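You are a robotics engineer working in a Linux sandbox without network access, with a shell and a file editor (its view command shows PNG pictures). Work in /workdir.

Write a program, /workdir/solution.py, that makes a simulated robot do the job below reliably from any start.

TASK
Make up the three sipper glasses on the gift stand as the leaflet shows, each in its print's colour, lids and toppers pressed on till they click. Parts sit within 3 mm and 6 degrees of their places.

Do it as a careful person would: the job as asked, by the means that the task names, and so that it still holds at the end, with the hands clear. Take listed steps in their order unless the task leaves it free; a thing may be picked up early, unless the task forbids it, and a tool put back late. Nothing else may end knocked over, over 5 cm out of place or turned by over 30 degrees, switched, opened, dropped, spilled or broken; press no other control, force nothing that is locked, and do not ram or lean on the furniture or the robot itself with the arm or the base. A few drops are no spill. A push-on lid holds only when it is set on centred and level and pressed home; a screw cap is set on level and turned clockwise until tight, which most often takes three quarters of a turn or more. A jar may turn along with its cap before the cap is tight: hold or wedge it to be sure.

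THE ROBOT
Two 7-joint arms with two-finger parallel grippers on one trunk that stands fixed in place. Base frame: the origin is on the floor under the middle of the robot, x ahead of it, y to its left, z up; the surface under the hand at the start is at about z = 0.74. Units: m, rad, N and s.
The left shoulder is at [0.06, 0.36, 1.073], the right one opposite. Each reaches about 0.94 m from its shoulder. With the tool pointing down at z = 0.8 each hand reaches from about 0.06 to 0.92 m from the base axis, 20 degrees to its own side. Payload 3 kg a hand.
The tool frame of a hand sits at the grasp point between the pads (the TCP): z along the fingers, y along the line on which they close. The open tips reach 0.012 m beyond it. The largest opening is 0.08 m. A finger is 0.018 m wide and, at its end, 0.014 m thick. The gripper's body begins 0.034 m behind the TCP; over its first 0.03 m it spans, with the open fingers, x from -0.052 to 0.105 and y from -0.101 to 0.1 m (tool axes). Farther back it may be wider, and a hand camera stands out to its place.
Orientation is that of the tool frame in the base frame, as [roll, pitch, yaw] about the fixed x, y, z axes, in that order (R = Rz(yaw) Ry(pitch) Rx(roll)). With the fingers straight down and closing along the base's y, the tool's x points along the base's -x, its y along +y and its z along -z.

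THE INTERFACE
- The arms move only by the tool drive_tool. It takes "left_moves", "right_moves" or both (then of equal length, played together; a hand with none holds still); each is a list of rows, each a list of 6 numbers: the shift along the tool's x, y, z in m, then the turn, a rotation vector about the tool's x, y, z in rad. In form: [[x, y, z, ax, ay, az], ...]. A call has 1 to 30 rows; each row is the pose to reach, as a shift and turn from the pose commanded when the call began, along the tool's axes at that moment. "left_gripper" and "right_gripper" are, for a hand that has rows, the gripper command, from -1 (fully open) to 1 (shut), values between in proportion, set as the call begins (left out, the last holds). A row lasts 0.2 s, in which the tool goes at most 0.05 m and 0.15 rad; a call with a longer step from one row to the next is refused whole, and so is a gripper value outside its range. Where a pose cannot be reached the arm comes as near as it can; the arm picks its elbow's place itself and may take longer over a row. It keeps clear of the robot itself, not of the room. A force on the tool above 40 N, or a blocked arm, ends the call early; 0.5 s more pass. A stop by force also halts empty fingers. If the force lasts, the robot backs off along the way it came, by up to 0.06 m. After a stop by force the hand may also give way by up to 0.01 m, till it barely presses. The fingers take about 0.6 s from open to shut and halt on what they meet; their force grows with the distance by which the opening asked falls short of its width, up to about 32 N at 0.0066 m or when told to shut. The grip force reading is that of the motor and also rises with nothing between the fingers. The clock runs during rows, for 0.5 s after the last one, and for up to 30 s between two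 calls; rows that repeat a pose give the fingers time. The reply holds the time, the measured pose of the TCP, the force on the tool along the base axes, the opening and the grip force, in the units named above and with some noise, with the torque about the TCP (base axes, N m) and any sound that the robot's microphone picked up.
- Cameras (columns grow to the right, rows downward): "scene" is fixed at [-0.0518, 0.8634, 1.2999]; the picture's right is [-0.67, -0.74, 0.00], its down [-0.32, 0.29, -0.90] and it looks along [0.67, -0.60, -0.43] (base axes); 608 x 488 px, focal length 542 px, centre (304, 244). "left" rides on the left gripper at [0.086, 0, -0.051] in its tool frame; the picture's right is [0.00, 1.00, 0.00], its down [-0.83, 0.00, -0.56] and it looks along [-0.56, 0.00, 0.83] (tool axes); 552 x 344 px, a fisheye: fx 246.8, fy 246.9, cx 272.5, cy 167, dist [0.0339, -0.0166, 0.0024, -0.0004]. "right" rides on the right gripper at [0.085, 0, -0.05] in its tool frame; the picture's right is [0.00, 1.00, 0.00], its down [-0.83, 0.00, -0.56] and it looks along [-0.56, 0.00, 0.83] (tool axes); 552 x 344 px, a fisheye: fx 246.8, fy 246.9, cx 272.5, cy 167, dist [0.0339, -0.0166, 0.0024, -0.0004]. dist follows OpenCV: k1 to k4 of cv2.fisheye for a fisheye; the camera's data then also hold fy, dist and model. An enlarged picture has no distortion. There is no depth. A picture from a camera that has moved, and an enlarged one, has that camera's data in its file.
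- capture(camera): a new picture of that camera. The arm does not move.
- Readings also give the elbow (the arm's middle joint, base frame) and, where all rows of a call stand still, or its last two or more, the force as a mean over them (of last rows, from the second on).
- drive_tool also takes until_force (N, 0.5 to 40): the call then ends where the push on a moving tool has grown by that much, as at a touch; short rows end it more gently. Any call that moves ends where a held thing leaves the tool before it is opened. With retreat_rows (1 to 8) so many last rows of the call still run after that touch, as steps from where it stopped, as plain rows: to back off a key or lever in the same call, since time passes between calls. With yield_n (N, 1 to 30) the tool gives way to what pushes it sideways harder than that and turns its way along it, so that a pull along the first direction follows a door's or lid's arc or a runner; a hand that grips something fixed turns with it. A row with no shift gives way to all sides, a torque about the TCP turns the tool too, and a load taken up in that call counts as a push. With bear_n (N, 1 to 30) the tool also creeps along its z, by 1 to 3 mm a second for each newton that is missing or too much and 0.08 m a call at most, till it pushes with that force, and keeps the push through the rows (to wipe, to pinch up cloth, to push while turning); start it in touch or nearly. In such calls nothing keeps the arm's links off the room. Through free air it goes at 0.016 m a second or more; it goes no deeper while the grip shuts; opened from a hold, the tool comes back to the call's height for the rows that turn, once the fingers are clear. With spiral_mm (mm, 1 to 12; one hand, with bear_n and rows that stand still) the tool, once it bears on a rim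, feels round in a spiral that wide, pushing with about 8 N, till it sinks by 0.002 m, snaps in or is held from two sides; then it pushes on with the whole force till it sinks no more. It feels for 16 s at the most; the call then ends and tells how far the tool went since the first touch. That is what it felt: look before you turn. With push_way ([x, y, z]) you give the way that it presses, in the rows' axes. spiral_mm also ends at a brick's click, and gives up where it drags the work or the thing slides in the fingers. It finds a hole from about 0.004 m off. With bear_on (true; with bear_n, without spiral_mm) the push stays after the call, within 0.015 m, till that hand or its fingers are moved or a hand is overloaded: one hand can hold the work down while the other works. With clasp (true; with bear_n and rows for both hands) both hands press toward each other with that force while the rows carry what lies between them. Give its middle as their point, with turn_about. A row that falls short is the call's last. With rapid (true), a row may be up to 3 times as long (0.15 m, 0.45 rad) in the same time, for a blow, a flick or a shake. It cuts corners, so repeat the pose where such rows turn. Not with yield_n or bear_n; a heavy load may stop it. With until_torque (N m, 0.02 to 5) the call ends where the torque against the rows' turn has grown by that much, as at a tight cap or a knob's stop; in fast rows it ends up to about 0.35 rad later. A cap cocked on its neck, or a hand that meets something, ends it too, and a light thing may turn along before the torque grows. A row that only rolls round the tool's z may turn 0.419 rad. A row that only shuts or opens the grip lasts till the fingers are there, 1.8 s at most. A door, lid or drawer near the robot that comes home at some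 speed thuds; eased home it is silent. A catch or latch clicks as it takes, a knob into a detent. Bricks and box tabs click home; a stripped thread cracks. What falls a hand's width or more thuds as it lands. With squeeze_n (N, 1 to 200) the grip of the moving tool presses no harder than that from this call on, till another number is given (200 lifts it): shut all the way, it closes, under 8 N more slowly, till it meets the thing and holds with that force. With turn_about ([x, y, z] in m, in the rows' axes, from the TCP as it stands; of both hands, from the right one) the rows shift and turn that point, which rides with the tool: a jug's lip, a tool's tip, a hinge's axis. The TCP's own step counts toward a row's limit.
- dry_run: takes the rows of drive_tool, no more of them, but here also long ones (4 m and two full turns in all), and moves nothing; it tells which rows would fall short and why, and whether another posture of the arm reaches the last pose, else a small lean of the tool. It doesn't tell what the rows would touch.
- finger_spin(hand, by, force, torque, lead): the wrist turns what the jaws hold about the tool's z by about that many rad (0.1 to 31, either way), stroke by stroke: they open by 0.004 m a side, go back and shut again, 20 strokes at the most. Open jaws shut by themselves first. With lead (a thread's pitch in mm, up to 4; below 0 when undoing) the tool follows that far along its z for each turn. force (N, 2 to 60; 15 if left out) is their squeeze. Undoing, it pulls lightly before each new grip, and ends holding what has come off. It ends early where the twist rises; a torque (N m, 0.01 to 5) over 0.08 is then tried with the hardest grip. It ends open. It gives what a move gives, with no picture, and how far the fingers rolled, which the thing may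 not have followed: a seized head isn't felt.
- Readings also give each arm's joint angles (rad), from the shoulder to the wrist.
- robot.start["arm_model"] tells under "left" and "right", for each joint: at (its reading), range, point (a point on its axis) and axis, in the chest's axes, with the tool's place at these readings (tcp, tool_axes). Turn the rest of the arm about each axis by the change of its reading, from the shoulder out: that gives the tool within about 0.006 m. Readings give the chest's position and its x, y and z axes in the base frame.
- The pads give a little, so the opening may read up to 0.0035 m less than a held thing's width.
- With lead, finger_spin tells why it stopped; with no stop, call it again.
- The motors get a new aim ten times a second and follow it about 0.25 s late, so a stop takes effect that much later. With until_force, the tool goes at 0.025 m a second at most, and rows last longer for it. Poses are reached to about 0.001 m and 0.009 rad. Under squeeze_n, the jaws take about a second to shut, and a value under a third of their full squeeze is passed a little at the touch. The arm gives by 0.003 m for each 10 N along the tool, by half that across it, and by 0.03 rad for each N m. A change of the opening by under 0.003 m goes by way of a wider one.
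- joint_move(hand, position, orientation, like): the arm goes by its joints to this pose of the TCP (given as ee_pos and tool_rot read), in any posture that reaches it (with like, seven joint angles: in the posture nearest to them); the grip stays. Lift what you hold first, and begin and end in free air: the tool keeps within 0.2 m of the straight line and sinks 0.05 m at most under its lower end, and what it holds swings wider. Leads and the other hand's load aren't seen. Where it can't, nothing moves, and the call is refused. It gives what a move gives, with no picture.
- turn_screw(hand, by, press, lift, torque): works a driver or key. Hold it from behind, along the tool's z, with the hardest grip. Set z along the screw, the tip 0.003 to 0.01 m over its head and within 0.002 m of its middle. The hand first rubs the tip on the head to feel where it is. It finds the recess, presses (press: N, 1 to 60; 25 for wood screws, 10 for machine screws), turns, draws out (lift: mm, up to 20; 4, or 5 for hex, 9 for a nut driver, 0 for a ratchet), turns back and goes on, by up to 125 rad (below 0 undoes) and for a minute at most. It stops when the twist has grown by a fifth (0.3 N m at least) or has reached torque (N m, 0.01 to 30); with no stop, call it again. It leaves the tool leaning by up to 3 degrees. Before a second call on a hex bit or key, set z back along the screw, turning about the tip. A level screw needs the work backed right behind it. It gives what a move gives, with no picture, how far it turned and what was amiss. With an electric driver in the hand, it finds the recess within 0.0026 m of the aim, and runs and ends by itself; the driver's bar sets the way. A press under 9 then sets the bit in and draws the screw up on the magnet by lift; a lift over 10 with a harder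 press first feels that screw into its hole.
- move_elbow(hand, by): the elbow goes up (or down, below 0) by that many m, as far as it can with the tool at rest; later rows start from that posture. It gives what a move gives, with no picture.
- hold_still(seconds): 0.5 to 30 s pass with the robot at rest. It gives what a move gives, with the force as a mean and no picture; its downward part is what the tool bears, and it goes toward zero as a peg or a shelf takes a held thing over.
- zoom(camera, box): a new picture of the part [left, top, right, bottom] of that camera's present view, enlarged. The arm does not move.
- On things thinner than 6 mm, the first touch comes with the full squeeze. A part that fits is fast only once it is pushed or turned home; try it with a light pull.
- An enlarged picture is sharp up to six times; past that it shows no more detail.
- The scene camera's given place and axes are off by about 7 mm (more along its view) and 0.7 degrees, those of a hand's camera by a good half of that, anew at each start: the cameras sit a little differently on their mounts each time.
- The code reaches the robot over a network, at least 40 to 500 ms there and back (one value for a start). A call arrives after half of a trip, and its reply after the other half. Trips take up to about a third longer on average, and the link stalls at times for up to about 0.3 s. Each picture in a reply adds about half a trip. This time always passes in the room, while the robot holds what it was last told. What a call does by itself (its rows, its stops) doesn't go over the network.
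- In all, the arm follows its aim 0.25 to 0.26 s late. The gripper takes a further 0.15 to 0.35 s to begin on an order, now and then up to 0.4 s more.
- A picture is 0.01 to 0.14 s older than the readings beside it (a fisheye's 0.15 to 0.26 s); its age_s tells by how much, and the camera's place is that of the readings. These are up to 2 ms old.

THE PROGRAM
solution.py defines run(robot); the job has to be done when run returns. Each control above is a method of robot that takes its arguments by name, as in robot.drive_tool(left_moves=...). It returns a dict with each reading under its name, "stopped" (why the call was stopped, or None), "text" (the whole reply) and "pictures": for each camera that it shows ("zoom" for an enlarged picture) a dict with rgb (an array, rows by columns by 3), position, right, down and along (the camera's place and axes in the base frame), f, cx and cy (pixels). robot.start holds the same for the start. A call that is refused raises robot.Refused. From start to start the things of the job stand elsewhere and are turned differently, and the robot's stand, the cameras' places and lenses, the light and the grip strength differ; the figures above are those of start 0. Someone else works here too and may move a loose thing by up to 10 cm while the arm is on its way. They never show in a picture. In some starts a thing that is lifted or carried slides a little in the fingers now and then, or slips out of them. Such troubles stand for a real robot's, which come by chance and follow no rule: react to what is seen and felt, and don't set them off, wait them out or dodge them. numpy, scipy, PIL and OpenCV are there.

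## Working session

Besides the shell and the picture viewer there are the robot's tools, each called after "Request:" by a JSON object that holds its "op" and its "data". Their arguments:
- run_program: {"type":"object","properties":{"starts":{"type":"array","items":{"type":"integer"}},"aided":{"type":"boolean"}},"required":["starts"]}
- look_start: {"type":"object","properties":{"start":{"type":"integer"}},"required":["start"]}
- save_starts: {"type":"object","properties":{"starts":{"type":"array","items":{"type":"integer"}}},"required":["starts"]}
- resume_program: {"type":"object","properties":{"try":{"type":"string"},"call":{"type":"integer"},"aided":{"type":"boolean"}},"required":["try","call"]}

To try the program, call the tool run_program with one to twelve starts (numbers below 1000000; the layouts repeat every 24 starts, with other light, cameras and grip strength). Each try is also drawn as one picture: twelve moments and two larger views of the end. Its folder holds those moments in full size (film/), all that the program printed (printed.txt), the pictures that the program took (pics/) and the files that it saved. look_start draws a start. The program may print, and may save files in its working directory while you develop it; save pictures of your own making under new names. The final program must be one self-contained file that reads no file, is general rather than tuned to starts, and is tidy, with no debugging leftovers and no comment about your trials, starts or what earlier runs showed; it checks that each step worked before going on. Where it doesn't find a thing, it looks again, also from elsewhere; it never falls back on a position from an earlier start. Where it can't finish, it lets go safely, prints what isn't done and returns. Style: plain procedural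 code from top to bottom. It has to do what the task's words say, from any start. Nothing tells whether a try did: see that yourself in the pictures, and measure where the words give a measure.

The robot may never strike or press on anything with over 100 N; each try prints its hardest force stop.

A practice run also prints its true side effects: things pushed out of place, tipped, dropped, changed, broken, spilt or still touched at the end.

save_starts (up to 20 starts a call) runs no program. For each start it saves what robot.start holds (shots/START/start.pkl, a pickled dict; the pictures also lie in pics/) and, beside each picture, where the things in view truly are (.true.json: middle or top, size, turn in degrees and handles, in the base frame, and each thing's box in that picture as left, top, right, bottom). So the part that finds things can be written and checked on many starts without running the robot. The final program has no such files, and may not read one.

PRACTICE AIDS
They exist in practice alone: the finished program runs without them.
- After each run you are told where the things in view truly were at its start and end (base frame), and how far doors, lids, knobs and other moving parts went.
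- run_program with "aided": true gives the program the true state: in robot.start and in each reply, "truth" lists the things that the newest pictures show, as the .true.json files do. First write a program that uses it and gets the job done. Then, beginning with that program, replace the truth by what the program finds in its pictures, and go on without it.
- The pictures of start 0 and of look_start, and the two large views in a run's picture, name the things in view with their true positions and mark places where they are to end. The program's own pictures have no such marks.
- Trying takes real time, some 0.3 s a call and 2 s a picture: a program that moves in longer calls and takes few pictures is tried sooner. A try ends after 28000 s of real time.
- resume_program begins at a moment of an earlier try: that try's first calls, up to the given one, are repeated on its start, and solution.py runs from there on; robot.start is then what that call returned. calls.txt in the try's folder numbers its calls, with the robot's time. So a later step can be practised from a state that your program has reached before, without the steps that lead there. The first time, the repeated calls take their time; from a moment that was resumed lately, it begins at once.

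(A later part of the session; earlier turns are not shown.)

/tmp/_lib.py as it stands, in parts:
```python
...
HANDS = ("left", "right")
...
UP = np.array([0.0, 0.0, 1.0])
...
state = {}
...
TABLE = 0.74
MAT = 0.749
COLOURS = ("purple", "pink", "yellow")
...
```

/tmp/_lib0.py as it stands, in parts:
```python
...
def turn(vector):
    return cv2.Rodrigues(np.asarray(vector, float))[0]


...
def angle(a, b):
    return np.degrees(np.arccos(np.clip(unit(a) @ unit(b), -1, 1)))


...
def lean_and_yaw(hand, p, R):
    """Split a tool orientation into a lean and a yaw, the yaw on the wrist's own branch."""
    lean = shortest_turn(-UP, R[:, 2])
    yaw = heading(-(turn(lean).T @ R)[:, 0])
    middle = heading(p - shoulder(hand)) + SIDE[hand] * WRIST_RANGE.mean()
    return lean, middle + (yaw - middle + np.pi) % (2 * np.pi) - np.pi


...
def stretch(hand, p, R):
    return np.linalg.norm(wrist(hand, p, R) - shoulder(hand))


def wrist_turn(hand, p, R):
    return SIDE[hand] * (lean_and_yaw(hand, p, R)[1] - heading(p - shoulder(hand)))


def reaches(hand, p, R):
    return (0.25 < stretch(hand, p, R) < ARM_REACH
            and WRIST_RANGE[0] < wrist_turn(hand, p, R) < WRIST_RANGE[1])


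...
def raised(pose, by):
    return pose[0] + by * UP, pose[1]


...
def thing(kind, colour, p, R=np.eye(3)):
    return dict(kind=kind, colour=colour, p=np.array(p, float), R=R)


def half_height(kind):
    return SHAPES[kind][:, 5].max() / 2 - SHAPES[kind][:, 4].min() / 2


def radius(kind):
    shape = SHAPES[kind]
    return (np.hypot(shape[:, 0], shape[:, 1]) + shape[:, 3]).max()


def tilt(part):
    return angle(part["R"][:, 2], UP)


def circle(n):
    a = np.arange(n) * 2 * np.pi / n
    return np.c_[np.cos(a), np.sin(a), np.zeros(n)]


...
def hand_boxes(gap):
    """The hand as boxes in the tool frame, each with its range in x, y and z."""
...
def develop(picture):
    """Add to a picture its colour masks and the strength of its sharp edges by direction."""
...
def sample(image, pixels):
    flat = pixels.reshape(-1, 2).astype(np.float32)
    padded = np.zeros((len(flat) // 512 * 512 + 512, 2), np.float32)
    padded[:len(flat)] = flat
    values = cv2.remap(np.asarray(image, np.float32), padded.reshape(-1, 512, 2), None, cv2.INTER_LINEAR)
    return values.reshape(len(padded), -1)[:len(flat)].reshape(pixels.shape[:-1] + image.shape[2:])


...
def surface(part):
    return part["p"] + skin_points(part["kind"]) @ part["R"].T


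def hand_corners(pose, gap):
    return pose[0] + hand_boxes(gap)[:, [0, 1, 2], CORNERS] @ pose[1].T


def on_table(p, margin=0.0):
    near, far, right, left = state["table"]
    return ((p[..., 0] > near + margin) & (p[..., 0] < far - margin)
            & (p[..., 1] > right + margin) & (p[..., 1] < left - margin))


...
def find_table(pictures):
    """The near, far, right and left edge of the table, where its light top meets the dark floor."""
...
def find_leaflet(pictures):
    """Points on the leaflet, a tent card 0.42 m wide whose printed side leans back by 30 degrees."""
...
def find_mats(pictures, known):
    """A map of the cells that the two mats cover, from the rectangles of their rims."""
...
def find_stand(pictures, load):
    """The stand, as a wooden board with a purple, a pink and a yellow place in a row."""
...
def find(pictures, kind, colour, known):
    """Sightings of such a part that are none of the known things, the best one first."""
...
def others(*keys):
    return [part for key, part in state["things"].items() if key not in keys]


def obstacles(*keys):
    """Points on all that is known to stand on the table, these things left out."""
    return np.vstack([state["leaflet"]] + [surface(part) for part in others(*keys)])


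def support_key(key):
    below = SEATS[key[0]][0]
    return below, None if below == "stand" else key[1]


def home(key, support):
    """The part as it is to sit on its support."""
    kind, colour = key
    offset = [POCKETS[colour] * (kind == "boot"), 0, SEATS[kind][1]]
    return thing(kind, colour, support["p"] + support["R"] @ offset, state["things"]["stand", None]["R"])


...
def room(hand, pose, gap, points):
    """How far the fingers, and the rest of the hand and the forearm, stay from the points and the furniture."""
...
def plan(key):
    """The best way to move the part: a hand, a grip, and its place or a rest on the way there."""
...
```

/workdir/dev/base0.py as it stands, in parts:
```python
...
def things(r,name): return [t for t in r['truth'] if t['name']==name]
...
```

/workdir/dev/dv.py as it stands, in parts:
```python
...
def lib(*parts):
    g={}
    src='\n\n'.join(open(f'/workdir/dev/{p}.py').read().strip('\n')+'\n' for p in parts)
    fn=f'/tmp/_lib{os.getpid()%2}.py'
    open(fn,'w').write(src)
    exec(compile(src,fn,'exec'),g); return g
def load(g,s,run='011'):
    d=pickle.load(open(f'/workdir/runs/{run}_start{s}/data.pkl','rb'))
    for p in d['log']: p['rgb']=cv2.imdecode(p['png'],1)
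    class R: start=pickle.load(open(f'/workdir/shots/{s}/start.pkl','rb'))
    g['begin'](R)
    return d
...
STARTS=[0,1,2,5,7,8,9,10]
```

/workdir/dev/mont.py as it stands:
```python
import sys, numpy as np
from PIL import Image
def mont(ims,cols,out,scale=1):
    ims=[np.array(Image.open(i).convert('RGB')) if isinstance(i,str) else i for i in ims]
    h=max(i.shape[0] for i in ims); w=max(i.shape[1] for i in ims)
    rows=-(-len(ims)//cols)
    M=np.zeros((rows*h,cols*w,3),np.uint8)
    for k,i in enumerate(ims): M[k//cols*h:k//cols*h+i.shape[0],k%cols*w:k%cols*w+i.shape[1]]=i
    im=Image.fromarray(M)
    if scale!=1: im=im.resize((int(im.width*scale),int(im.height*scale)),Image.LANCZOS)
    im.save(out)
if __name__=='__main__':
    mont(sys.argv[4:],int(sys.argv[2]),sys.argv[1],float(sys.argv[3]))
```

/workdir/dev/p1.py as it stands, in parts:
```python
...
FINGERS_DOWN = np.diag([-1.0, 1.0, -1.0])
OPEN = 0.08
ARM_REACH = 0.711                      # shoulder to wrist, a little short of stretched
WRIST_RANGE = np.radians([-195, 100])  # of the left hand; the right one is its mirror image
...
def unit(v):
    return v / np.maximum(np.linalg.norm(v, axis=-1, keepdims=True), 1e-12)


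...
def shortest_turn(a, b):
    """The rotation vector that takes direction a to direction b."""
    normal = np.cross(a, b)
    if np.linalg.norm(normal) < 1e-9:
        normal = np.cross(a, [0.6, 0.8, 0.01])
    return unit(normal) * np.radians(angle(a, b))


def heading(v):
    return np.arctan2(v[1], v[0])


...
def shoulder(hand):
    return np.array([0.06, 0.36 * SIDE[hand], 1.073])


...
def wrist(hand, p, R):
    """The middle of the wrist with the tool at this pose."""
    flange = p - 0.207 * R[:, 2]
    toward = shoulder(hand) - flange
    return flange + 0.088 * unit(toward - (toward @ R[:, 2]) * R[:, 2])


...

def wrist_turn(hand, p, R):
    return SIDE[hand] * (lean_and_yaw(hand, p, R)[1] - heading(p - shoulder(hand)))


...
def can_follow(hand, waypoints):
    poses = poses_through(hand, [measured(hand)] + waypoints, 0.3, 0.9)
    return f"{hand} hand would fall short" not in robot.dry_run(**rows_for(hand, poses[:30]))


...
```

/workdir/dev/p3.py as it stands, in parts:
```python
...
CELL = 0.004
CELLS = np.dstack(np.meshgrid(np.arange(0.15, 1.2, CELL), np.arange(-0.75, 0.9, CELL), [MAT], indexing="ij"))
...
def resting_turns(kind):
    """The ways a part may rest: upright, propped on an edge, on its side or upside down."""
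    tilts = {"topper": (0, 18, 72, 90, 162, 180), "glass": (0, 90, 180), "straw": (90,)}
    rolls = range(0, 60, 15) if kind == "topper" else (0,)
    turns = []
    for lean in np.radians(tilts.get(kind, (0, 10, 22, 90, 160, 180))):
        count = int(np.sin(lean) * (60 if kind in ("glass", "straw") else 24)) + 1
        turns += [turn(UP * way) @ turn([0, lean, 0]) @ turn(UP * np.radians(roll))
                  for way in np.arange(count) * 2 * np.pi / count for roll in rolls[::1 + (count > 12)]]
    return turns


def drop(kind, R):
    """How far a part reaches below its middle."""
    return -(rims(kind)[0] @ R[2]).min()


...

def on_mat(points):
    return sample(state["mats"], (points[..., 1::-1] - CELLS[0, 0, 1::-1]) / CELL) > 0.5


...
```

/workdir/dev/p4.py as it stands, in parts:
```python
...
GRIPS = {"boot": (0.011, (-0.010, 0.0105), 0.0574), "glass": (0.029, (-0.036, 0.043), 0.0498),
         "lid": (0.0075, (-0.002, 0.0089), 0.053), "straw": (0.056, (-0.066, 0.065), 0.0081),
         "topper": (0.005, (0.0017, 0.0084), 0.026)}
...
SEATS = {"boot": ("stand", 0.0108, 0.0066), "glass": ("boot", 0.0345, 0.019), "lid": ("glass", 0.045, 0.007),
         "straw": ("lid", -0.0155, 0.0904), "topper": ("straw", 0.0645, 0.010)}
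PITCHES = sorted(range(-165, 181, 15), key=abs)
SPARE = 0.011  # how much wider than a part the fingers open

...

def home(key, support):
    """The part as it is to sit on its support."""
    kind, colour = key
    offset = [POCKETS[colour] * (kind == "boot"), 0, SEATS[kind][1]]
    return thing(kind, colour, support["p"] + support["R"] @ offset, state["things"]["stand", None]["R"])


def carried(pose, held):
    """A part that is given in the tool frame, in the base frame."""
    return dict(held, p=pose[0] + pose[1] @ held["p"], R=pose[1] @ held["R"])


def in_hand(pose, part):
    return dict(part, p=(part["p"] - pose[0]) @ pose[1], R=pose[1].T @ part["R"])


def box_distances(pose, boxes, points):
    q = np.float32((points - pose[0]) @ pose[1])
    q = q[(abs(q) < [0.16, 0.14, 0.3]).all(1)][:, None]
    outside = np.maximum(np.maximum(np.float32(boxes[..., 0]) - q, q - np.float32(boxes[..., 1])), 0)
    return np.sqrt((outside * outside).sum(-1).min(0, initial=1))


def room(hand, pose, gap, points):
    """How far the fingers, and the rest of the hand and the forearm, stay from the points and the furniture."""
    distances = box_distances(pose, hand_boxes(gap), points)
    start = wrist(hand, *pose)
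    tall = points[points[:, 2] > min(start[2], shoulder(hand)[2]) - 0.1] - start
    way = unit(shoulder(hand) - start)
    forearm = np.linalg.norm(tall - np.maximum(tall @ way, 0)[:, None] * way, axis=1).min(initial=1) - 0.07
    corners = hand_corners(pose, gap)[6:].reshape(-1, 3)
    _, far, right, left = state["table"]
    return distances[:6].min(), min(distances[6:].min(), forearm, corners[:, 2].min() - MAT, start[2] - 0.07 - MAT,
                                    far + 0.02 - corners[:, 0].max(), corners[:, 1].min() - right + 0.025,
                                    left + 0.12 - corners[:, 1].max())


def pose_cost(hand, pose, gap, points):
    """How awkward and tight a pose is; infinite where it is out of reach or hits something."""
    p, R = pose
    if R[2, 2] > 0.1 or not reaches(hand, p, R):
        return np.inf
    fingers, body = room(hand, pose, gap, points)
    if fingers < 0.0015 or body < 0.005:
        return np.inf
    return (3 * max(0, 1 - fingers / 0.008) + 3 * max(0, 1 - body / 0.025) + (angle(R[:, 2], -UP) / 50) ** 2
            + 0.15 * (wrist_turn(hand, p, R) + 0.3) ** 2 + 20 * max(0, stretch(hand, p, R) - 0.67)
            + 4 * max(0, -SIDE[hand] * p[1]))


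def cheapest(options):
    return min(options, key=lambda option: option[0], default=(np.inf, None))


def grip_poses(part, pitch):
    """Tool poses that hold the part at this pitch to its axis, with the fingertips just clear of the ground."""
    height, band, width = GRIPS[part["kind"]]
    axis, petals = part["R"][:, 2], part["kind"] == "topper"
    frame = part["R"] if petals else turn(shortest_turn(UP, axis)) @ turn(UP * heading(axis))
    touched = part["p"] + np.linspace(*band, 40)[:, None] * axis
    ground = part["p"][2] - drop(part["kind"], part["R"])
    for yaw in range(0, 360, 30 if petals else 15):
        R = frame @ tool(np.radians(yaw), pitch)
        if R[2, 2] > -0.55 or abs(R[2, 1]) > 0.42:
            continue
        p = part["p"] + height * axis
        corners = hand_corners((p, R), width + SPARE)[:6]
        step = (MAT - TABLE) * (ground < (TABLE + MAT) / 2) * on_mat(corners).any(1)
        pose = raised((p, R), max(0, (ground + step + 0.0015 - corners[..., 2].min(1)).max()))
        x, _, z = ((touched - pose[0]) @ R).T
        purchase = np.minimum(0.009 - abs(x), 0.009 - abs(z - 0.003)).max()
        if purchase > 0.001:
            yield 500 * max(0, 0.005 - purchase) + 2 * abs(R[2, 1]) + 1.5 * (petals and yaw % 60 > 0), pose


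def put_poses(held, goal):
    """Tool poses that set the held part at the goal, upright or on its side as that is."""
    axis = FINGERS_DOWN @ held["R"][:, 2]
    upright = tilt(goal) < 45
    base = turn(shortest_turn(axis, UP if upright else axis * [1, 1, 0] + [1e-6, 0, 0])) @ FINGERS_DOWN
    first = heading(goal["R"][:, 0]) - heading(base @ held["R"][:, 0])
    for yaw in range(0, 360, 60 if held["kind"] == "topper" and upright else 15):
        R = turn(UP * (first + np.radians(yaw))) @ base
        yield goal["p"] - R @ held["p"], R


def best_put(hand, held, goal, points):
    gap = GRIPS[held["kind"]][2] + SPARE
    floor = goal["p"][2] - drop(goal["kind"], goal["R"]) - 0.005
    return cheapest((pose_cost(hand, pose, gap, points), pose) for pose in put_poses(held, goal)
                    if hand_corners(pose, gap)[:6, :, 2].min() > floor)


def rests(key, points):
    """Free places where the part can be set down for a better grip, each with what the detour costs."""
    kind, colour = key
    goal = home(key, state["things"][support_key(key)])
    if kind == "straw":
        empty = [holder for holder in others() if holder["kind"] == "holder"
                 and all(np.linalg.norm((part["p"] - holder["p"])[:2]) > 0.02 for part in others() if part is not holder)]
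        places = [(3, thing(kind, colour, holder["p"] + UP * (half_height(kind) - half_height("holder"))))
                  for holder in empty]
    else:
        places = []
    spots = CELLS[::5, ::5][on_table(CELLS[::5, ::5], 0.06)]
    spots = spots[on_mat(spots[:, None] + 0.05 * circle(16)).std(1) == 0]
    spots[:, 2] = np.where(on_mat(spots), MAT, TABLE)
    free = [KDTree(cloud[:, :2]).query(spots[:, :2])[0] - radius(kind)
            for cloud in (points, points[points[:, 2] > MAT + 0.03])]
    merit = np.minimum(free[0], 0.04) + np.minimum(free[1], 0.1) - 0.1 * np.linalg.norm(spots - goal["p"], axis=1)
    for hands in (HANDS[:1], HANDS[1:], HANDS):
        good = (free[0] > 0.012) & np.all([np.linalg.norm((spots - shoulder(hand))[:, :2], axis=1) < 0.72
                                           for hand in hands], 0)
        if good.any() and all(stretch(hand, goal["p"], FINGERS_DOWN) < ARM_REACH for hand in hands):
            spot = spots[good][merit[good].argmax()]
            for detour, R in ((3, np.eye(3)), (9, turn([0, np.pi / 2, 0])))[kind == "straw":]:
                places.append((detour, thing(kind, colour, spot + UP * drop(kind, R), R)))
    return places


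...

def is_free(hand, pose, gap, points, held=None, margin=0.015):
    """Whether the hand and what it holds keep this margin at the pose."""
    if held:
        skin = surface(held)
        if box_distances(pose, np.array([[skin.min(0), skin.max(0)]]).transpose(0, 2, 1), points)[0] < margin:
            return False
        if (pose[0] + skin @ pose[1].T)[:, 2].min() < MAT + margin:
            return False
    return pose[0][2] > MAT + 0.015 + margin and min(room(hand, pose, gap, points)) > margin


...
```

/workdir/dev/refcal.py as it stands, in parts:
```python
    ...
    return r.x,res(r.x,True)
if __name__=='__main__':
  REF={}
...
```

View /tmp/m.png

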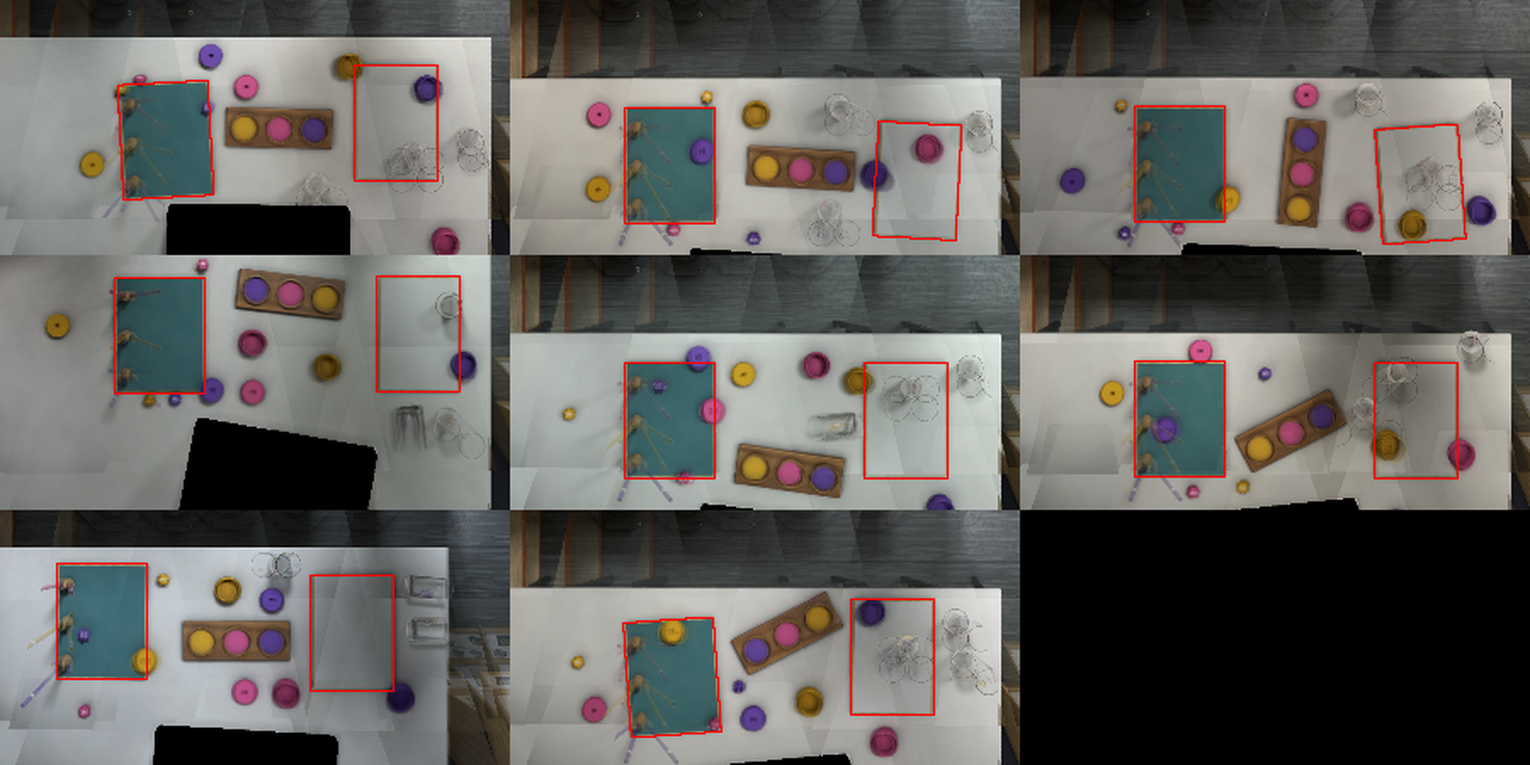

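```bash
cd /workdir; cat > dev/mkstock.py <<'E'
from dv import *
g=lib('p1','p2','p3','p4'); globals().update(g)
REF=pickle.load(open('dev/ref.pkl','rb'))
for s in map(int,sys.argv[1:]):
    d=load(g,s)
    for hand in HANDS: state['mount_error'][hand]=REF[s,hand]
    pics=[develop(p) for p in d['log'] if p['tag']=='survey']
    state['leaflet']=np.zeros((0,3)); state['table']=find_table(pics); state['leaflet']=find_leaflet(pics)
    T=state['things']={('stand',None):find_stand(pics,[])}
    for k in ('lid','boot','straw','topper','glass'):
        for c in COLOURS:
            T[k,c]=dict(find(pics,k,c if k!='glass' else None,others())[0],colour=c)
            if k=='straw': T['holder',c]=thing('holder',None,T[k,c]['p']-[0,0,.051])
    state['mats']=find_mats(pics,others())
    pickle.dump({k:state[k] for k in('things','mats','table','leaflet')},open(f'/tmp/stock{s}.pkl','wb'))
E
(./py dev/mkstock.py 0 1 2 5 & ./py dev/mkstock.py 7 8 9 10; wait)
cat > dev/evplan.py <<'E'
from dv import *
g=lib('p1','p2','p3','p4'); g['can_follow']=lambda *a:True; globals().update(g)
def desc(h,P):
    l,y=lean_and_yaw(h,*P); return '%d/%d'%(np.degrees(wrist_turn(h,*P)),np.degrees(np.linalg.norm(l))*np.sign(P[1][2,0]))
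for s in map(int,sys.argv[1:]):
    state.update(pickle.load(open(f'/tmp/stock{s}.pkl','rb'))); T=state['things']; t0=time.time(); o=[]
    for key in itertools.product(SEATS,COLOURS):
        for n in range(4):
            job=plan(key)
            if job is None: o.append(f'{key} NO PLAN'); T[key]=home(key,T[support_key(key)]); break
            h=job['hand']; gap=GRIPS[key[0]][2]+SPARE; pts=obstacles(key)
            r1=np.array(room(h,job['pose'],gap,pts))*1000; r2=np.array(room(h,job['put'],gap,pts))*1000
            fin=job['goal'].get('final')
            if not fin or n or min(r1[0],r2[0])<6 or min(r1[1],r2[1])<15 or angle(job['pose'][1][:,2],-UP)>5 or angle(job['put'][1][:,2],-UP)>5:
                o.append(f"{key[1][:3]} {key[0]} t{tilt(T[key]):.0f} {h[0]} {desc(h,job['pose'])} r{r1.round()}> {desc(h,job['put'])} r{r2.round()} {'' if fin else 'REST%d'%tilt(job['goal'])+str(job['goal']['p'][:2].round(2))}")
            T[key]={k:v for k,v in job['goal'].items() if k!='final'}
            if fin: break
    print(s,round(time.time()-t0,1)); print('\n'.join('   '+x for x in o))
E
(./py dev/evplan.py 0 1 2 5 > /tmp/a.txt 2>&1 & ./py dev/evplan.py 7 8 9 10 > /tmp/b.txt 2>&1; wait); cat /tmp/a.txt /tmp/b.txt
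```

```text
0 12.7
   pur boot t0 l -12/0 r[96. 56.]> -16/0 r[ 3. 45.] 
   pin boot t0 l -138/29 r[144.  20.]> 15/30 r[19. 24.] REST0[0.49 0.21]
   pin boot t0 l -10/0 r[39. 36.]> -13/0 r[ 3. 33.] 
   yel boot t15 l -85/14 r[58. 47.]> -13/0 r[ 3. 35.] 
   ('glass', 'pink') NO PLAN
   ('glass', 'yellow') NO PLAN
   pur lid t13 l -36/-12 r[35. 29.]> -10/0 r[ 7. 43.] 
   pin lid t1 l 6/-14 r[23. 25.]> -15/-15 r[ 7. 26.] 
   pur straw t0 l -6/-14 r[51. 34.]> -20/-15 r[18. 59.] 
   pur topper t1 l -31/15 r[20. 22.]> -21/14 r[15. 35.] 
   pin topper t71 l 63/-29 r[2. 6.]> -13/44 r[11. 18.] 
   yel topper t7 r -29/7 r[18. 22.]> 11/0 r[14. 34.] 
1 7.2
   pur boot t18 l -92/2 r[35. 39.]> -17/-14 r[45. 28.] REST0[0.73 0.45]
   pur boot t0 l -22/0 r[53. 50.]> -12/0 r[ 3. 16.] 
   pin boot t1 l -32/0 r[59. 36.]> 5/0 r[ 3. 34.] 
   yel boot t0 l -18/0 r[37. 41.]> -13/0 r[ 3. 34.] 
   ('glass', 'yellow') NO PLAN
   pin lid t2 l 56/-13 r[28. 21.]> -32/-15 r[ 7. 26.] 
   yel lid t0 r -50/-14 r[42. 29.]> -5/-15 r[ 7. 37.] 
   pur straw t0 l 10/-44 r[47. 19.]> -23/-44 r[17. 43.] 
   yel straw t0 r -17/-15 r[ 78. 121.]> -7/-14 r[18. 54.] 
   ('topper', 'purple') NO PLAN
   pin topper t2 r -11/-28 r[59. 12.]> 15/-29 r[14. 35.] 
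2 6.5
   pur boot t0 l -10/-14 r[74. 40.]> -26/-15 r[ 4. 34.] 
   pin boot t0 l -18/0 r[37. 25.]> -24/0 r[ 3. 39.] 
   yel boot t0 l 7/0 r[80. 39.]> -22/0 r[ 3. 40.] 
   ('glass', 'purple') NO PLAN
   pur lid t0 r -24/-15 r[126.  29.]> -21/-14 r[ 7. 37.] 
   pin lid t1 l -11/-13 r[29. 28.]> -21/-15 r[ 7. 30.] 
   yel lid t23 l 98/23 r[79. 27.]> -14/0 r[ 7. 43.] 
   pur straw t0 r -16/-14 r[58. 37.]> -11/-14 r[18. 59.] 
   yel straw t0 l 3/-14 r[ 78. 121.]> -13/-14 r[18. 27.] 
   pur topper t2 r 1/-16 r[33. 21.]> -10/-14 r[14. 39.] 
   pin topper t3 r -17/-13 r[41. 19.]> -19/-14 r[73. 40.] REST0[0.57 0.07]
   pin topper t0 l -30/0 r[57. 28.]> 9/0 r[14. 38.] 
5 22.3
   pur boot t16 l -12/16 r[14.  8.]> -22/0 r[ 3. 49.] 
   pin boot t1 l -20/0 r[37. 45.]> -16/0 r[ 3. 35.] 
   yel boot t2 l -23/-2 r[85. 42.]> -26/0 r[ 3. 35.] 
   ('glass', 'purple') NO PLAN
   yel glass t102 l 65/-12 r[1000.   35.]> 53/89 r[61. 10.] REST0[0.53 0.29]
   yel glass t0 l -21/0 r[69. 37.]> -56/0 r[35. 32.] 
   pur lid t13 l -13/-12 r[26. 25.]> 1/0 r[ 7. 44.] 
   yel topper t89 r 25/-9 r[38. 26.]> -95/0 r[59. 30.] REST90[0.53 0.15]
   yel topper t90 l 23/30 r[79. 21.]> -86/-59 r[14. 35.] 
7 8.9
   pur boot t0 l -158/29 r[1000.   21.]> -96/30 r[22. 26.] REST0[0.69 0.13]
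   pur boot t0 l -9/0 r[41. 31.]> -16/0 r[ 3. 40.] 
   pin boot t0 l -10/0 r[20. 28.]> -18/0 r[ 3. 34.] 
   yel boot t13 l -41/12 r[42. 33.]> -8/0 r[ 3. 34.] 
   ('glass', 'purple') NO PLAN
   yel glass t88 l -80/-22 r[40. 15.]> 6/-14 r[24. 27.] REST90[0.69 0.11]
   yel glass t90 l -159/-14 r[29. 16.]> -128/75 r[47. 21.] REST0[0.69 0.11]
   yel glass t0 l -8/0 r[50. 34.]> -49/0 r[35. 32.] 
   pur lid t18 l 38/-18 r[37. 30.]> -21/0 r[ 7. 46.] 
   yel lid t1 l -17/-15 r[127.  30.]> -20/-14 r[ 7. 26.] 
   pur straw t0 l 11/-44 r[47. 20.]> -10/-45 r[17. 43.] 
   yel straw t0 l 0/-14 r[ 78. 121.]> -28/-15 r[18. 26.] 
   pin topper t3 l -178/32 r[60.  6.]> -145/29 r[15. 26.] 
   yel topper t2 r -4/-1 r[137.  36.]> -24/0 r[45. 39.] REST0[0.67 0.07]
   yel topper t0 l 25/-14 r[74. 30.]> -19/-14 r[15. 25.] 
8 6.0
   ('boot', 'purple') NO PLAN
   pin boot t18 l 70/17 r[137.  47.]> -10/0 r[ 3. 38.] 
   yel boot t0 l -8/0 r[37. 19.]> -17/0 r[ 3. 43.] 
   ('glass', 'pink') NO PLAN
   ('glass', 'yellow') NO PLAN
   pur lid t1 l -62/-15 r[23.  5.]> -18/-14 r[ 7. 37.] 
   yel lid t0 r -52/-15 r[38. 29.]> -12/-14 r[ 7. 32.] 
   pur straw t0 r -23/-29 r[47. 31.]> -6/-29 r[17. 51.] 
   yel straw t0 r -24/-15 r[ 78. 121.]> -5/-15 r[18. 28.] 
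   pin topper t2 r -169/30 r[56. 20.]> -168/29 r[14. 28.] 
   ('topper', 'yellow') NO PLAN
9 17.5
   pur boot t13 l 31/13 r[91. 47.]> -9/0 r[ 3. 49.] 
   pin boot t1 l -10/0 r[19. 39.]> -11/0 r[ 3. 35.] 
   yel boot t13 l 1/-12 r[26. 34.]> -24/0 r[ 3. 39.] 
   pin glass t93 l -116/-15 r[29. 20.]> -86/90 r[64. 10.] REST0[0.49 0.07]
   pin glass t0 l -11/0 r[54. 31.]> -33/0 r[35. 32.] 
   yel glass t85 l -110/-10 r[1000.   23.]> -124/75 r[49. 24.] REST0[ 0.49 -0.01]
   yel glass t0 r -20/0 r[62. 75.]> -26/0 r[35. 32.] 
   pur lid t2 l 2/-13 r[26. 28.]> -16/-15 r[ 7. 37.] 
10 11.9
   pur boot t0 l -2/0 r[30. 28.]> -23/0 r[ 3. 49.] 
   pin boot t0 l -17/-14 r[58. 38.]> 1/-14 r[ 2. 42.] 
   yel boot t1 l -19/0 r[67. 46.]> -23/0 r[ 3. 42.] 
   pur lid t1 l -6/-15 r[28. 25.]> -20/-15 r[ 7. 36.] 
   yel straw t0 r -16/-14 r[ 78. 121.]> -24/-14 r[18. 33.] 
   ('topper', 'purple') NO PLAN
   pin topper t3 r 7/-15 r[96. 39.]> -12/-14 r[14. 36.] 
   yel topper t2 r -13/-16 r[86. 27.]> -6/-14 r[15. 26.] 
```

```bash
cd /workdir; python3 - <<'E'
s=open('dev/p3.py').read()
s=s.replace('"glass": (0, 90, 180), "straw"','"glass": (0, 90), "straw"')
s=s.replace('''def on_mat(points):
    return sample(state["mats"], (points[..., 1::-1] - CELLS[0, 0, 1::-1]) / CELL) > 0.5
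''','''def ground(points):
    """The height of the table or mat under the points."""
    return np.where(sample(state["mats"], (points[..., 1::-1] - CELLS[0, 0, 1::-1]) / CELL) > 0.5, MAT, TABLE)
''')
open('dev/p3.py','w').write(s)
s=open('dev/p4.py').read()
s=s.replace('''    ground = part["p"][2] - drop(part["kind"], part["R"])
''','''    foot = part["p"][2] - drop(part["kind"], part["R"])
''')
s=s.replace('''        step = (MAT - TABLE) * (ground < (TABLE + MAT) / 2) * on_mat(corners).any(1)
        pose = raised((p, R), max(0, (ground + step + 0.0015 - corners[..., 2].min(1)).max()))
''','''        floor = foot + (foot < (TABLE + MAT) / 2) * (ground(corners) - TABLE)
        pose = raised((p, R), max(0, (floor + 0.0015 - corners[..., 2]).max()))
''')
s=s.replace('''    spots = spots[on_mat(spots[:, None] + 0.05 * circle(16)).std(1) == 0]
    spots[:, 2] = np.where(on_mat(spots), MAT, TABLE)
''','''    spots = spots[np.ptp(ground(spots[:, None] + 0.05 * circle(16)), axis=1) == 0]
    spots[:, 2] = ground(spots)
''')
s=s.replace('corners[:, 2].min() - MAT, start[2] - 0.07 - MAT,','(corners[:, 2] - ground(corners)).min(),')
s=s.replace('if R[2, 2] > 0.1 or','if R[2, 2] > -0.42 or')
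s=s.replace('range(-165, 181, 15)','range(-170, 181, 10)')
s=s.replace('((3, np.eye(3)), (9, turn','((5, np.eye(3)), (11, turn').replace('[(3, thing(kind','[(5, thing(kind')
open('dev/p4.py','w').write(s)
E
cat > /tmp/e.py <<'E'
from dv import *
g=lib('p1','p2','p3','p4'); g['can_follow']=lambda *a:True; globals().update(g)
for s in STARTS:
    S=pickle.load(open(f'/tmp/stock{s}.pkl','rb'))
    for k,t in S['things'].items():
        if k[0]=='glass' and tilt(t)>150: t['R']=t['R']@turn([np.pi,0,0])
    pickle.dump(S,open(f'/tmp/stock{s}.pkl','wb'))
def dbg(s,key,pitches,hands=HANDS):
    state.update(pickle.load(open(f'/tmp/stock{s}.pkl','rb'))); T=state['things']
    for k in itertools.product(SEATS,COLOURS):
        if k==key: break
        T[k]=home(k,T[support_key(k)])
    part=T[key]; gap=GRIPS[key[0]][2]+SPARE; pts=obstacles(key); print(s,key,part['p'],tilt(part))
    for h in hands:
        for pitch in pitches:
            L=[(c+pose_cost(h,P,gap,pts),c,P) for c,P in grip_poses(part,pitch)]
            if not L: continue
            c,c0,P=min(L,key=lambda x:x[0])
            if c<np.inf:
                pc,put=best_put(h,in_hand(P,part),home(key,T[support_key(key)]),pts)
                print('  ',h,pitch,round(c,2),round(c0,2),np.round(room(h,P,gap,pts),3),round(stretch(h,*P),3),'put',round(pc,2),put and (np.round(room(h,put,gap,pts),3),round(stretch(h,*put),3)))
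            else: print('  ',h,pitch,'inf',[(int(np.degrees(wrist_turn(h,*P))),np.round(np.array(room(h,P,gap,pts))*1000)) for _,_,P in L if reaches(h,*P)][:5])
dbg(10,('straw','yellow'),(0,-10),['right'])
dbg(1,('topper','purple'),(-30,-20,20,30,40),['left'])
dbg(8,('boot','purple'),(-40,-30,-20,30,40,50),['left'])
dbg(10,('topper','purple'),(180,170,-170,150,-150,130,-130),['right'])
E
./py /tmp/e.py
```

```text
10 ('straw', 'yellow') [ 0.7062 -0.1697  0.8153] 0.28664694101942134
   right 0 0.01 0.01 [0.08  0.126] 0.587 put 1.69 (array([0.02 , 0.043], dtype=float32), np.float64(0.704))
   right -10 0.05 0.01 [0.079 0.123] 0.554 put 1.1 (array([0.018, 0.036], dtype=float32), np.float64(0.672))
1 ('topper', 'purple') [0.8666 0.1013 0.749 ] 1.2460211015012683
   left -30 inf [(-37, array([ 19., -47.])), (-7, array([ 27., -41.])), (22, array([ 34., -64.]))]
   left -20 inf [(-7, array([ 28., -31.]))]
   left 20 inf [(-187, array([ 28., -31.]))]
   left 30 inf [(-187, array([ 27., -41.])), (-157, array([ 34., -64.]))]
   left 40 inf [(-127, array([ 24., -30.])), (-187, array([ 28., -52.])), (-157, array([ 34., -52.]))]
8 ('boot', 'purple') [0.9405 0.4153 0.752 ] 1.826547224496728
   left -40 inf []
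   left -30 inf []
   left -20 inf []
   left 30 inf []
   left 40 inf []
   left 50 inf [(-188, array([ 36., -26.])), (-174, array([ 31., -28.]))]
10 ('topper', 'purple') [0.7251 0.0665 0.7493] 179.53193616277187
   right 180 3.11 0.01 [0.026 0.01 ] 0.71 put inf None
   right 170 2.26 0.33 [0.025 0.02 ] 0.709 put inf None
   right -170 2.93 0.33 [0.025 0.017] 0.709 put inf None
   right 150 inf [(33, array([18.,  0.], dtype=float32)), (63, array([30.,  0.], dtype=float32)), (-56, array([7., 1.])), (-26, array([4., 0.], dtype=float32)), (3, array([ 5., -0.]))]
   right -150 inf [(-176, array([5., 0.], dtype=float32)), (-146, array([18.,  0.], dtype=float32)), (-116, array([30.,  0.], dtype=float32))]
   right 130 inf [(33, array([ 13., -32.])), (63, array([ 28., -32.])), (-56, array([  7., -40.])), (-26, array([  4., -40.])), (3, array([  2., -40.]))]
   right -130 inf [(-176, array([ 2., -4.])), (-146, array([13.,  0.], dtype=float32)), (-116, array([28.,  0.], dtype=float32))]
```

```bash
cd /workdir; python3 - <<'E'
s=open('dev/p1.py').read()
s=s.replace('ARM_REACH = 0.711 ','ARM_REACH = 0.714 ')
s=s.replace('''def wrist_turn(''','''def forearm_axes(hand, p, R):
    """Along the forearm toward the raised elbow, across it and up from it, as columns."""
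    toward = shoulder(hand) - wrist(hand, p, R)
    length = np.linalg.norm(toward)
    bend = 0.21 + np.arccos(min((length ** 2 + 0.393 ** 2 - 0.327 ** 2) / (2 * length * 0.393), 1))
    return turn(UP * heading(toward)) @ turn([0, -np.arcsin(toward[2] / length) - bend, 0])


def wrist_turn(''')
open('dev/p1.py','w').write(s)
s=open('dev/p4.py').read()
a=s.index('    start = wrist(hand, *pose)'); b=s.index('    corners = hand_corners(pose, gap)[6:]')
s=s[:a]+'''    forearm = box_distances((wrist(hand, *pose), forearm_axes(hand, *pose)), FOREARM, points)[0] - 0.052
'''+s[b:]
s=s.replace('q = q[(abs(q) < [0.16, 0.14, 0.3]).all(1)][:, None]','q = q[((q > boxes[..., 0].min(0) - 0.09) & (q < boxes[..., 1].max(0) + 0.09)).all(1)][:, None]')
s=s.replace('''SPARE = 0.011 ''','''ORDER = list(itertools.product(SEATS, COLOURS))
FOREARM = np.array([[[0, 0.3], [-0.06, 0.06], [0, 0]]])  # the flat core of the forearm, from the wrist on
SPARE = 0.011 ''')
a=s.index('def home('); b=s.index('def carried(')
s=s[:a]+'''def home(key):
    """The part as it is to sit on its support."""
    (kind, colour), below, things = key, support_key(key), state["things"]
    support = things[below] if below in state["done"] or kind == "boot" else home(below)
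    offset = [POCKETS[colour] * (kind == "boot"), 0, SEATS[kind][1]]
    return dict(thing(kind, colour, support["p"] + support["R"] @ offset, things["stand", None]["R"]), on=below)


'''+s[b:]
s=s.replace('def grip_poses(part, pitch):','def grip_poses(hand, part, pitch):')
s=s.replace('''        p = part["p"] + height * axis
''','''        p = part["p"] + height * axis
        inward = R @ unit((shoulder(hand) - p) @ R * [1, 0, 1])
        p = p + inward * np.clip(1.2 * (stretch(hand, p, R) - ARM_REACH + 0.001), 0, 0.02)
''')
a=s.index('def put_poses('); b=s.index('def is_free(')
s=s[:a]+'''def put_poses(held, goal):
    """Tool poses that bring the held part to the goal's place and tilt."""
    axis = FINGERS_DOWN @ held["R"][:, 2]
    way = shortest_turn(UP, axis)
    base = turn(unit(way) * np.radians(tilt(goal)) - way) @ FINGERS_DOWN
    first = heading(goal["R"][:, 0]) - heading(base @ held["R"][:, 0])
    for yaw in range(0, 360, 60 if held["kind"] == "topper" and "on" in goal else 15):
        R = turn(UP * (first + np.radians(yaw))) @ base
        yield goal["p"] - R @ held["p"], R


def best_put(hand, held, goal, points):
    gap = GRIPS[held["kind"]][2] + SPARE
    floor = goal["p"][2] - drop(goal["kind"], goal["R"]) - 0.005
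    return cheapest((pose_cost(hand, pose, gap, points), pose) for pose in put_poses(held, goal)
                    if pose[1][2, 2] < -0.42 and hand_corners(pose, gap)[:6, :, 2].min() > floor)


def rests(key, points):
    """Free places where the part can be set down for a better grip, each with what the detour costs."""
    kind, colour = key
    places = []
    for name, holder in state["things"].items():
        if kind == "straw" and name[0] == "holder" and all(
                np.linalg.norm((part["p"] - holder["p"])[:2]) > 0.018 for part in others(name)):
            standing = thing(kind, colour, holder["p"] + UP * (half_height(kind) - half_height("holder")))
            places.append((5, dict(standing, on=name)))
    spots = CELLS[::5, ::5][on_table(CELLS[::5, ::5], 0.06)]
    spots = spots[np.ptp(ground(spots[:, None] + 0.05 * circle(16)), axis=1) == 0]
    spots[:, 2] = ground(spots)
    tall = np.vstack([points[points[:, 2] > MAT + 0.03]] + [surface(home(("lid", name))) for name in COLOURS])
    free, wide = (KDTree(cloud[:, :2]).query(spots[:, :2])[0] - radius(kind) for cloud in (points, tall))
    target = home(key)["p"]
    merit = np.minimum(free, 0.04) + np.minimum(wide, 0.13) - 0.05 * np.linalg.norm(spots - target, axis=1)
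    tilts = {"straw": [90], "glass": [0, 90], "topper": [0, 80, 100, 180]}.get(kind, [0, 90, 180])
    for hands in (HANDS[:1], HANDS[1:], HANDS):
        good = (free > 0.012) & np.all([abs(np.linalg.norm((spots - shoulder(hand))[:, :2], axis=1) - 0.56) < 0.16
                                        for hand in hands], 0)
        if good.any() and any(np.linalg.norm(target - shoulder(hand)) < 0.88 for hand in hands):
            spot = spots[good][merit[good].argmax()]
            for R in (turn([0, np.radians(lean), 0]) for lean in tilts):
                lying = thing(kind, colour, spot + UP * drop(kind, R), R)
                places.append((5 + tilt(lying) / 15, lying))
    return places


def plan(key, early=False):
    """The best way to move the part: a hand, a grip, and its place or a rest on the way there."""
    part, gap = state["things"][key], GRIPS[key[0]][2] + SPARE
    points = obstacles(key)
    goals = [(0, home(key))] * (not early) + rests(key, points)
    jobs, bound = [], np.inf
    for pitch, hand in itertools.product(PITCHES, HANDS):
        cost, pose = cheapest((cost + pose_cost(hand, pose, gap, points), pose)
                              for cost, pose in grip_poses(hand, part, pitch))
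        for detour, goal in goals:
            detour += (pitch / 25) ** 2 * ("on" in goal)
            if cost + detour < bound + 2:
                put_cost, put = best_put(hand, in_hand(pose, part), goal, points)
                jobs.append((cost + detour + put_cost, dict(hand=hand, pose=pose, goal=goal, put=put)))
                bound = min(bound, jobs[-1][0])
    for cost, job in sorted(jobs, key=lambda option: option[0])[:12]:
        if cost < np.inf and can_follow(job["hand"], [raised(pose, by) for pose in (job["pose"], job["put"])
                                                      for by in (0.1, 0, 0.1)]):
            return dict(job, cost=cost)
    return None


def boxed_in(key):
    """Whether the part would be out of reach once those before it stand in their places."""
    now = state["things"]
    state["things"] = {**now, **{earlier: home(earlier) for earlier in ORDER[:ORDER.index(key)]}}
    job = plan(key)
    state["things"] = now
    return job is None


'''+s[b:]
open('dev/p4.py','w').write(s)
s=open('dev/evplan.py').read()
s=s.replace("T=state['things'];","T=state['things']; state['done']=set();").replace("home(key,T[support_key(key)])","home(key)").replace("fin=job['goal'].get('final')","fin=job['goal'].get('on')==support_key(key)").replace("k!='final'","k!='on'")
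s=s.replace("if not fin or n or min(r1[0],r2[0])<6 or min(r1[1],r2[1])<15 or angle(job['pose'][1][:,2],-UP)>5 or angle(job['put'][1][:,2],-UP)>5:","if not fin or n or r1[0]<6 or min(r1[1],r2[1])<15 or angle(job['put'][1][:,2],-UP)>22:")
s=s.replace("    for key in itertools.product(SEATS,COLOURS):\n","    for key in ORDER:\n        if key[1]=='purple':\n            for k in ORDER[ORDER.index(key)+3:]:\n                if boxed_in(k):\n                    job=plan(k,True); o.append(f'early {k} before {key[0]} '+(str(job['goal']['p'])+desc(job['hand'],job['pose'])+str(np.round(room(job['hand'],job['pose'],.04,obstacles(k)),3)) if job else 'none'))\n                    if job: T[k]=job['goal']\n")
open('dev/evplan.py','w').write(s)
E
(./py dev/evplan.py 0 1 2 5 > /tmp/a.txt 2>&1 & ./py dev/evplan.py 7 8 9 10 > /tmp/b.txt 2>&1; wait); cat /tmp/a.txt /tmp/b.txt
```

```text
0 43.0
   pin boot t0 l -3/-19 r[174.  36.]> -16/-20 r[40. 25.] REST0[0.47 0.23]
   pin boot t0 l -12/0 r[42. 35.]> -13/0 r[ 3. 33.] 
   pin topper t71 l -134/41 r[ 5. 15.]> 16/-29 r[13. 32.] 
1 31.0
   early ('topper', 'purple') before boot [ 0.63  -0.07   0.758]-7/-20[0.027 0.019]
   pur straw t0 l 10/-39 r[49. 22.]> -23/-39 r[17. 46.] 
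2 27.1
   pin topper t3 r 42/-21 r[31. 13.]> -14/-19 r[14. 31.] 
5 46.3
   yel glass t102 l 65/-2 r[1000.   40.]> -15/9 r[30. 37.] REST90[0.55 0.07]
   yel glass t90 l 29/40 r[5. 6.]> -71/-49 r[38. 39.] 
   yel topper t89 r 22/40 r[41. 17.]> 99/-49 r[13. 40.] 
7 30.3
   pur boot t0 l 36/-29 r[93. 10.]> 32/-29 r[ 4. 29.] 
   yel glass t88 l -72/40 r[39.  9.]> 41/-49 r[13. 33.] 
   pur straw t0 l 11/-39 r[49. 20.]> -10/-39 r[17. 46.] 
   pin topper t3 r -11/-20 r[68. 30.]> -7/-19 r[93. 31.] REST0[0.63 0.07]
   pin topper t0 l -33/-9 r[85. 45.]> -25/-9 r[15. 27.] 
   yel topper t2 r -3/29 r[96. 30.]> -169/29 r[15. 38.] 
8 31.2
   early ('topper', 'yellow') before boot [0.55  0.07  0.749]-158/20[0.019 0.023]
   ('boot', 'purple') NO PLAN
   pur lid t1 l -62/-20 r[25. 10.]> -18/-19 r[ 7. 35.] 
9 43.6
   pin glass t93 l 63/15 r[29. 27.]> -21/0 r[41. 29.] REST90[0.47 0.05]
   pin glass t90 l 40/42 r[46.  9.]> 56/-49 r[14. 38.] 
   yel glass t85 l 69/-4 r[1000.   63.]> -10/0 r[69. 51.] REST90[0.53 0.33]
   yel glass t90 l 3/50 r[68. 14.]> 62/-39 r[12. 34.] 
10 43.0
   pur topper t180 l -37/9 r[25. 17.]> -36/9 r[91. 45.] REST180[0.77 0.25]
   pur topper t180 l 8/0 r[109.  38.]> -21/0 r[96. 47.] REST180[0.77 0.25]
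   pur topper t180 l 8/0 r[109.  38.]> -21/0 r[96. 47.] REST180[0.77 0.25]
   pur topper t180 l 8/0 r[109.  38.]> -21/0 r[96. 47.] REST180[0.77 0.25]
```

```bash
cd /workdir; sed -i 's|(pitch / 25) \*\* 2|(pitch / 17) ** 2|' dev/p4.py; cat > dev/dbgplan.py <<'E'
from dv import *
g=lib('p1','p2','p3','p4'); g['can_follow']=lambda *a:True; globals().update(g)
def parts(h,P,gap,pts):
    return np.round(1000*np.r_[box_distances(P,hand_boxes(gap),pts)[6:],box_distances((wrist(h,*P),forearm_axes(h,*P)),FOREARM,pts)-.052,(lambda c:(c[:,2]-ground(c)).min())(hand_corners(P,gap)[6:].reshape(-1,3))]).clip(-99,99).astype(int)
def dbg(s,key,pitches,hands=HANDS,at=None,goal=None):
    state.update(pickle.load(open(f'/tmp/stock{s}.pkl','rb'))); T=state['things']; state['done']=set()
    for k in ORDER[:ORDER.index(key)]: T[k]=home(k)
    if at: T[key]['p'][:2]=at
    part=T[key]; gap=GRIPS[key[0]][2]+SPARE; pts=obstacles(key); print(s,key,part['p'],tilt(part))
    for h in hands:
        for pitch in pitches:
            L=[(c+pose_cost(h,P,gap,pts),c,P) for c,P in grip_poses(h,part,pitch)]
            if not L: continue
            c,c0,P=min(L,key=lambda x:x[0])
            if c<np.inf:
                print('  ',h,pitch,round(c,2),round(c0,2),np.round(room(h,P,gap,pts),3),round(stretch(h,*P),3),in_hand(P,part)['p'],[(int(tilt(G)),round(best_put(h,in_hand(P,part),G,pts)[0],1)) for _,G in rests(key,pts)[:4]])
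            else: print('  ',h,pitch,'inf',[(int(np.degrees(wrist_turn(h,*P))),round(stretch(h,*P),3),parts(h,P,gap,pts)) for _,_,P in sorted(L,key=lambda x:stretch(h,*x[2]))][:2])
if __name__=='__main__':
  dbg(8,('boot','purple'),(-40,-30,-20,30,40,50),['left'])
  dbg(10,('topper','purple'),(150,-150,140,-140,130,-130),['left'],(.77,.25))
E
./py dev/dbgplan.py
```

```text
8 ('boot', 'purple') [0.9405 0.4153 0.752 ] 1.826547224496728
   left -40 inf [(20, np.float64(0.712), array([ 0,  0, 56, 33, 52, 48, 22, -8])), (-23, np.float64(0.712), array([32, 53, 65, 52, 68, 71, 30, -7]))]
   left 40 inf [(-159, np.float64(0.712), array([ 0,  0, 44, 79, 78, 48, 22, 28])), (-203, np.float64(0.712), array([32, 53, 71, 64, 82, 71, 30, 29]))]
   left 50 inf [(-174, np.float64(0.711), array([  0,   9,  60,  79,  85,  60, -22,  14])), (-188, np.float64(0.711), array([  8,  30,  65,  74,  86,  58, -20,  14]))]
10 ('topper', 'purple') [0.77   0.25   0.7493] 179.53193616277187
   left 150 3.44 0.55 [0.087 0.01 ] 0.687 [ 0.0038 -0.0001  0.0066] [(0, inf), (80, inf), (100, inf), (180, np.float64(2.8))]
   left -150 1.57 0.55 [0.087 0.026] 0.687 [-0.0038  0.0001  0.0066] [(0, inf), (80, inf), (100, inf), (180, np.float64(0.8))]
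   left 140 inf [(7, np.float64(0.561), array([ 56,  18,  99,  12,  37,  12, -52, -12])), (-22, np.float64(0.563), array([ 36,  19,  99,  54,  72,  42, -49, -12]))]
   left -140 3.53 1.02 [0.084 0.018] 0.706 [-0.0049  0.0001  0.0059] [(0, inf), (80, inf), (100, inf), (180, np.float64(2.0))]
   left 130 inf [(-22, np.float64(0.56), array([ 32,  19,  99,  59,  65,  33, -52, -32])), (7, np.float64(0.562), array([ 46,  12,  99,  23,  23,   0, -52, -32]))]
   left -130 6.95 2.98 [0.085 0.005] 0.649 [-0.0056  0.0001  0.0047] [(0, inf), (80, inf), (100, np.float64(2.9)), (180, np.float64(4.0))]
```

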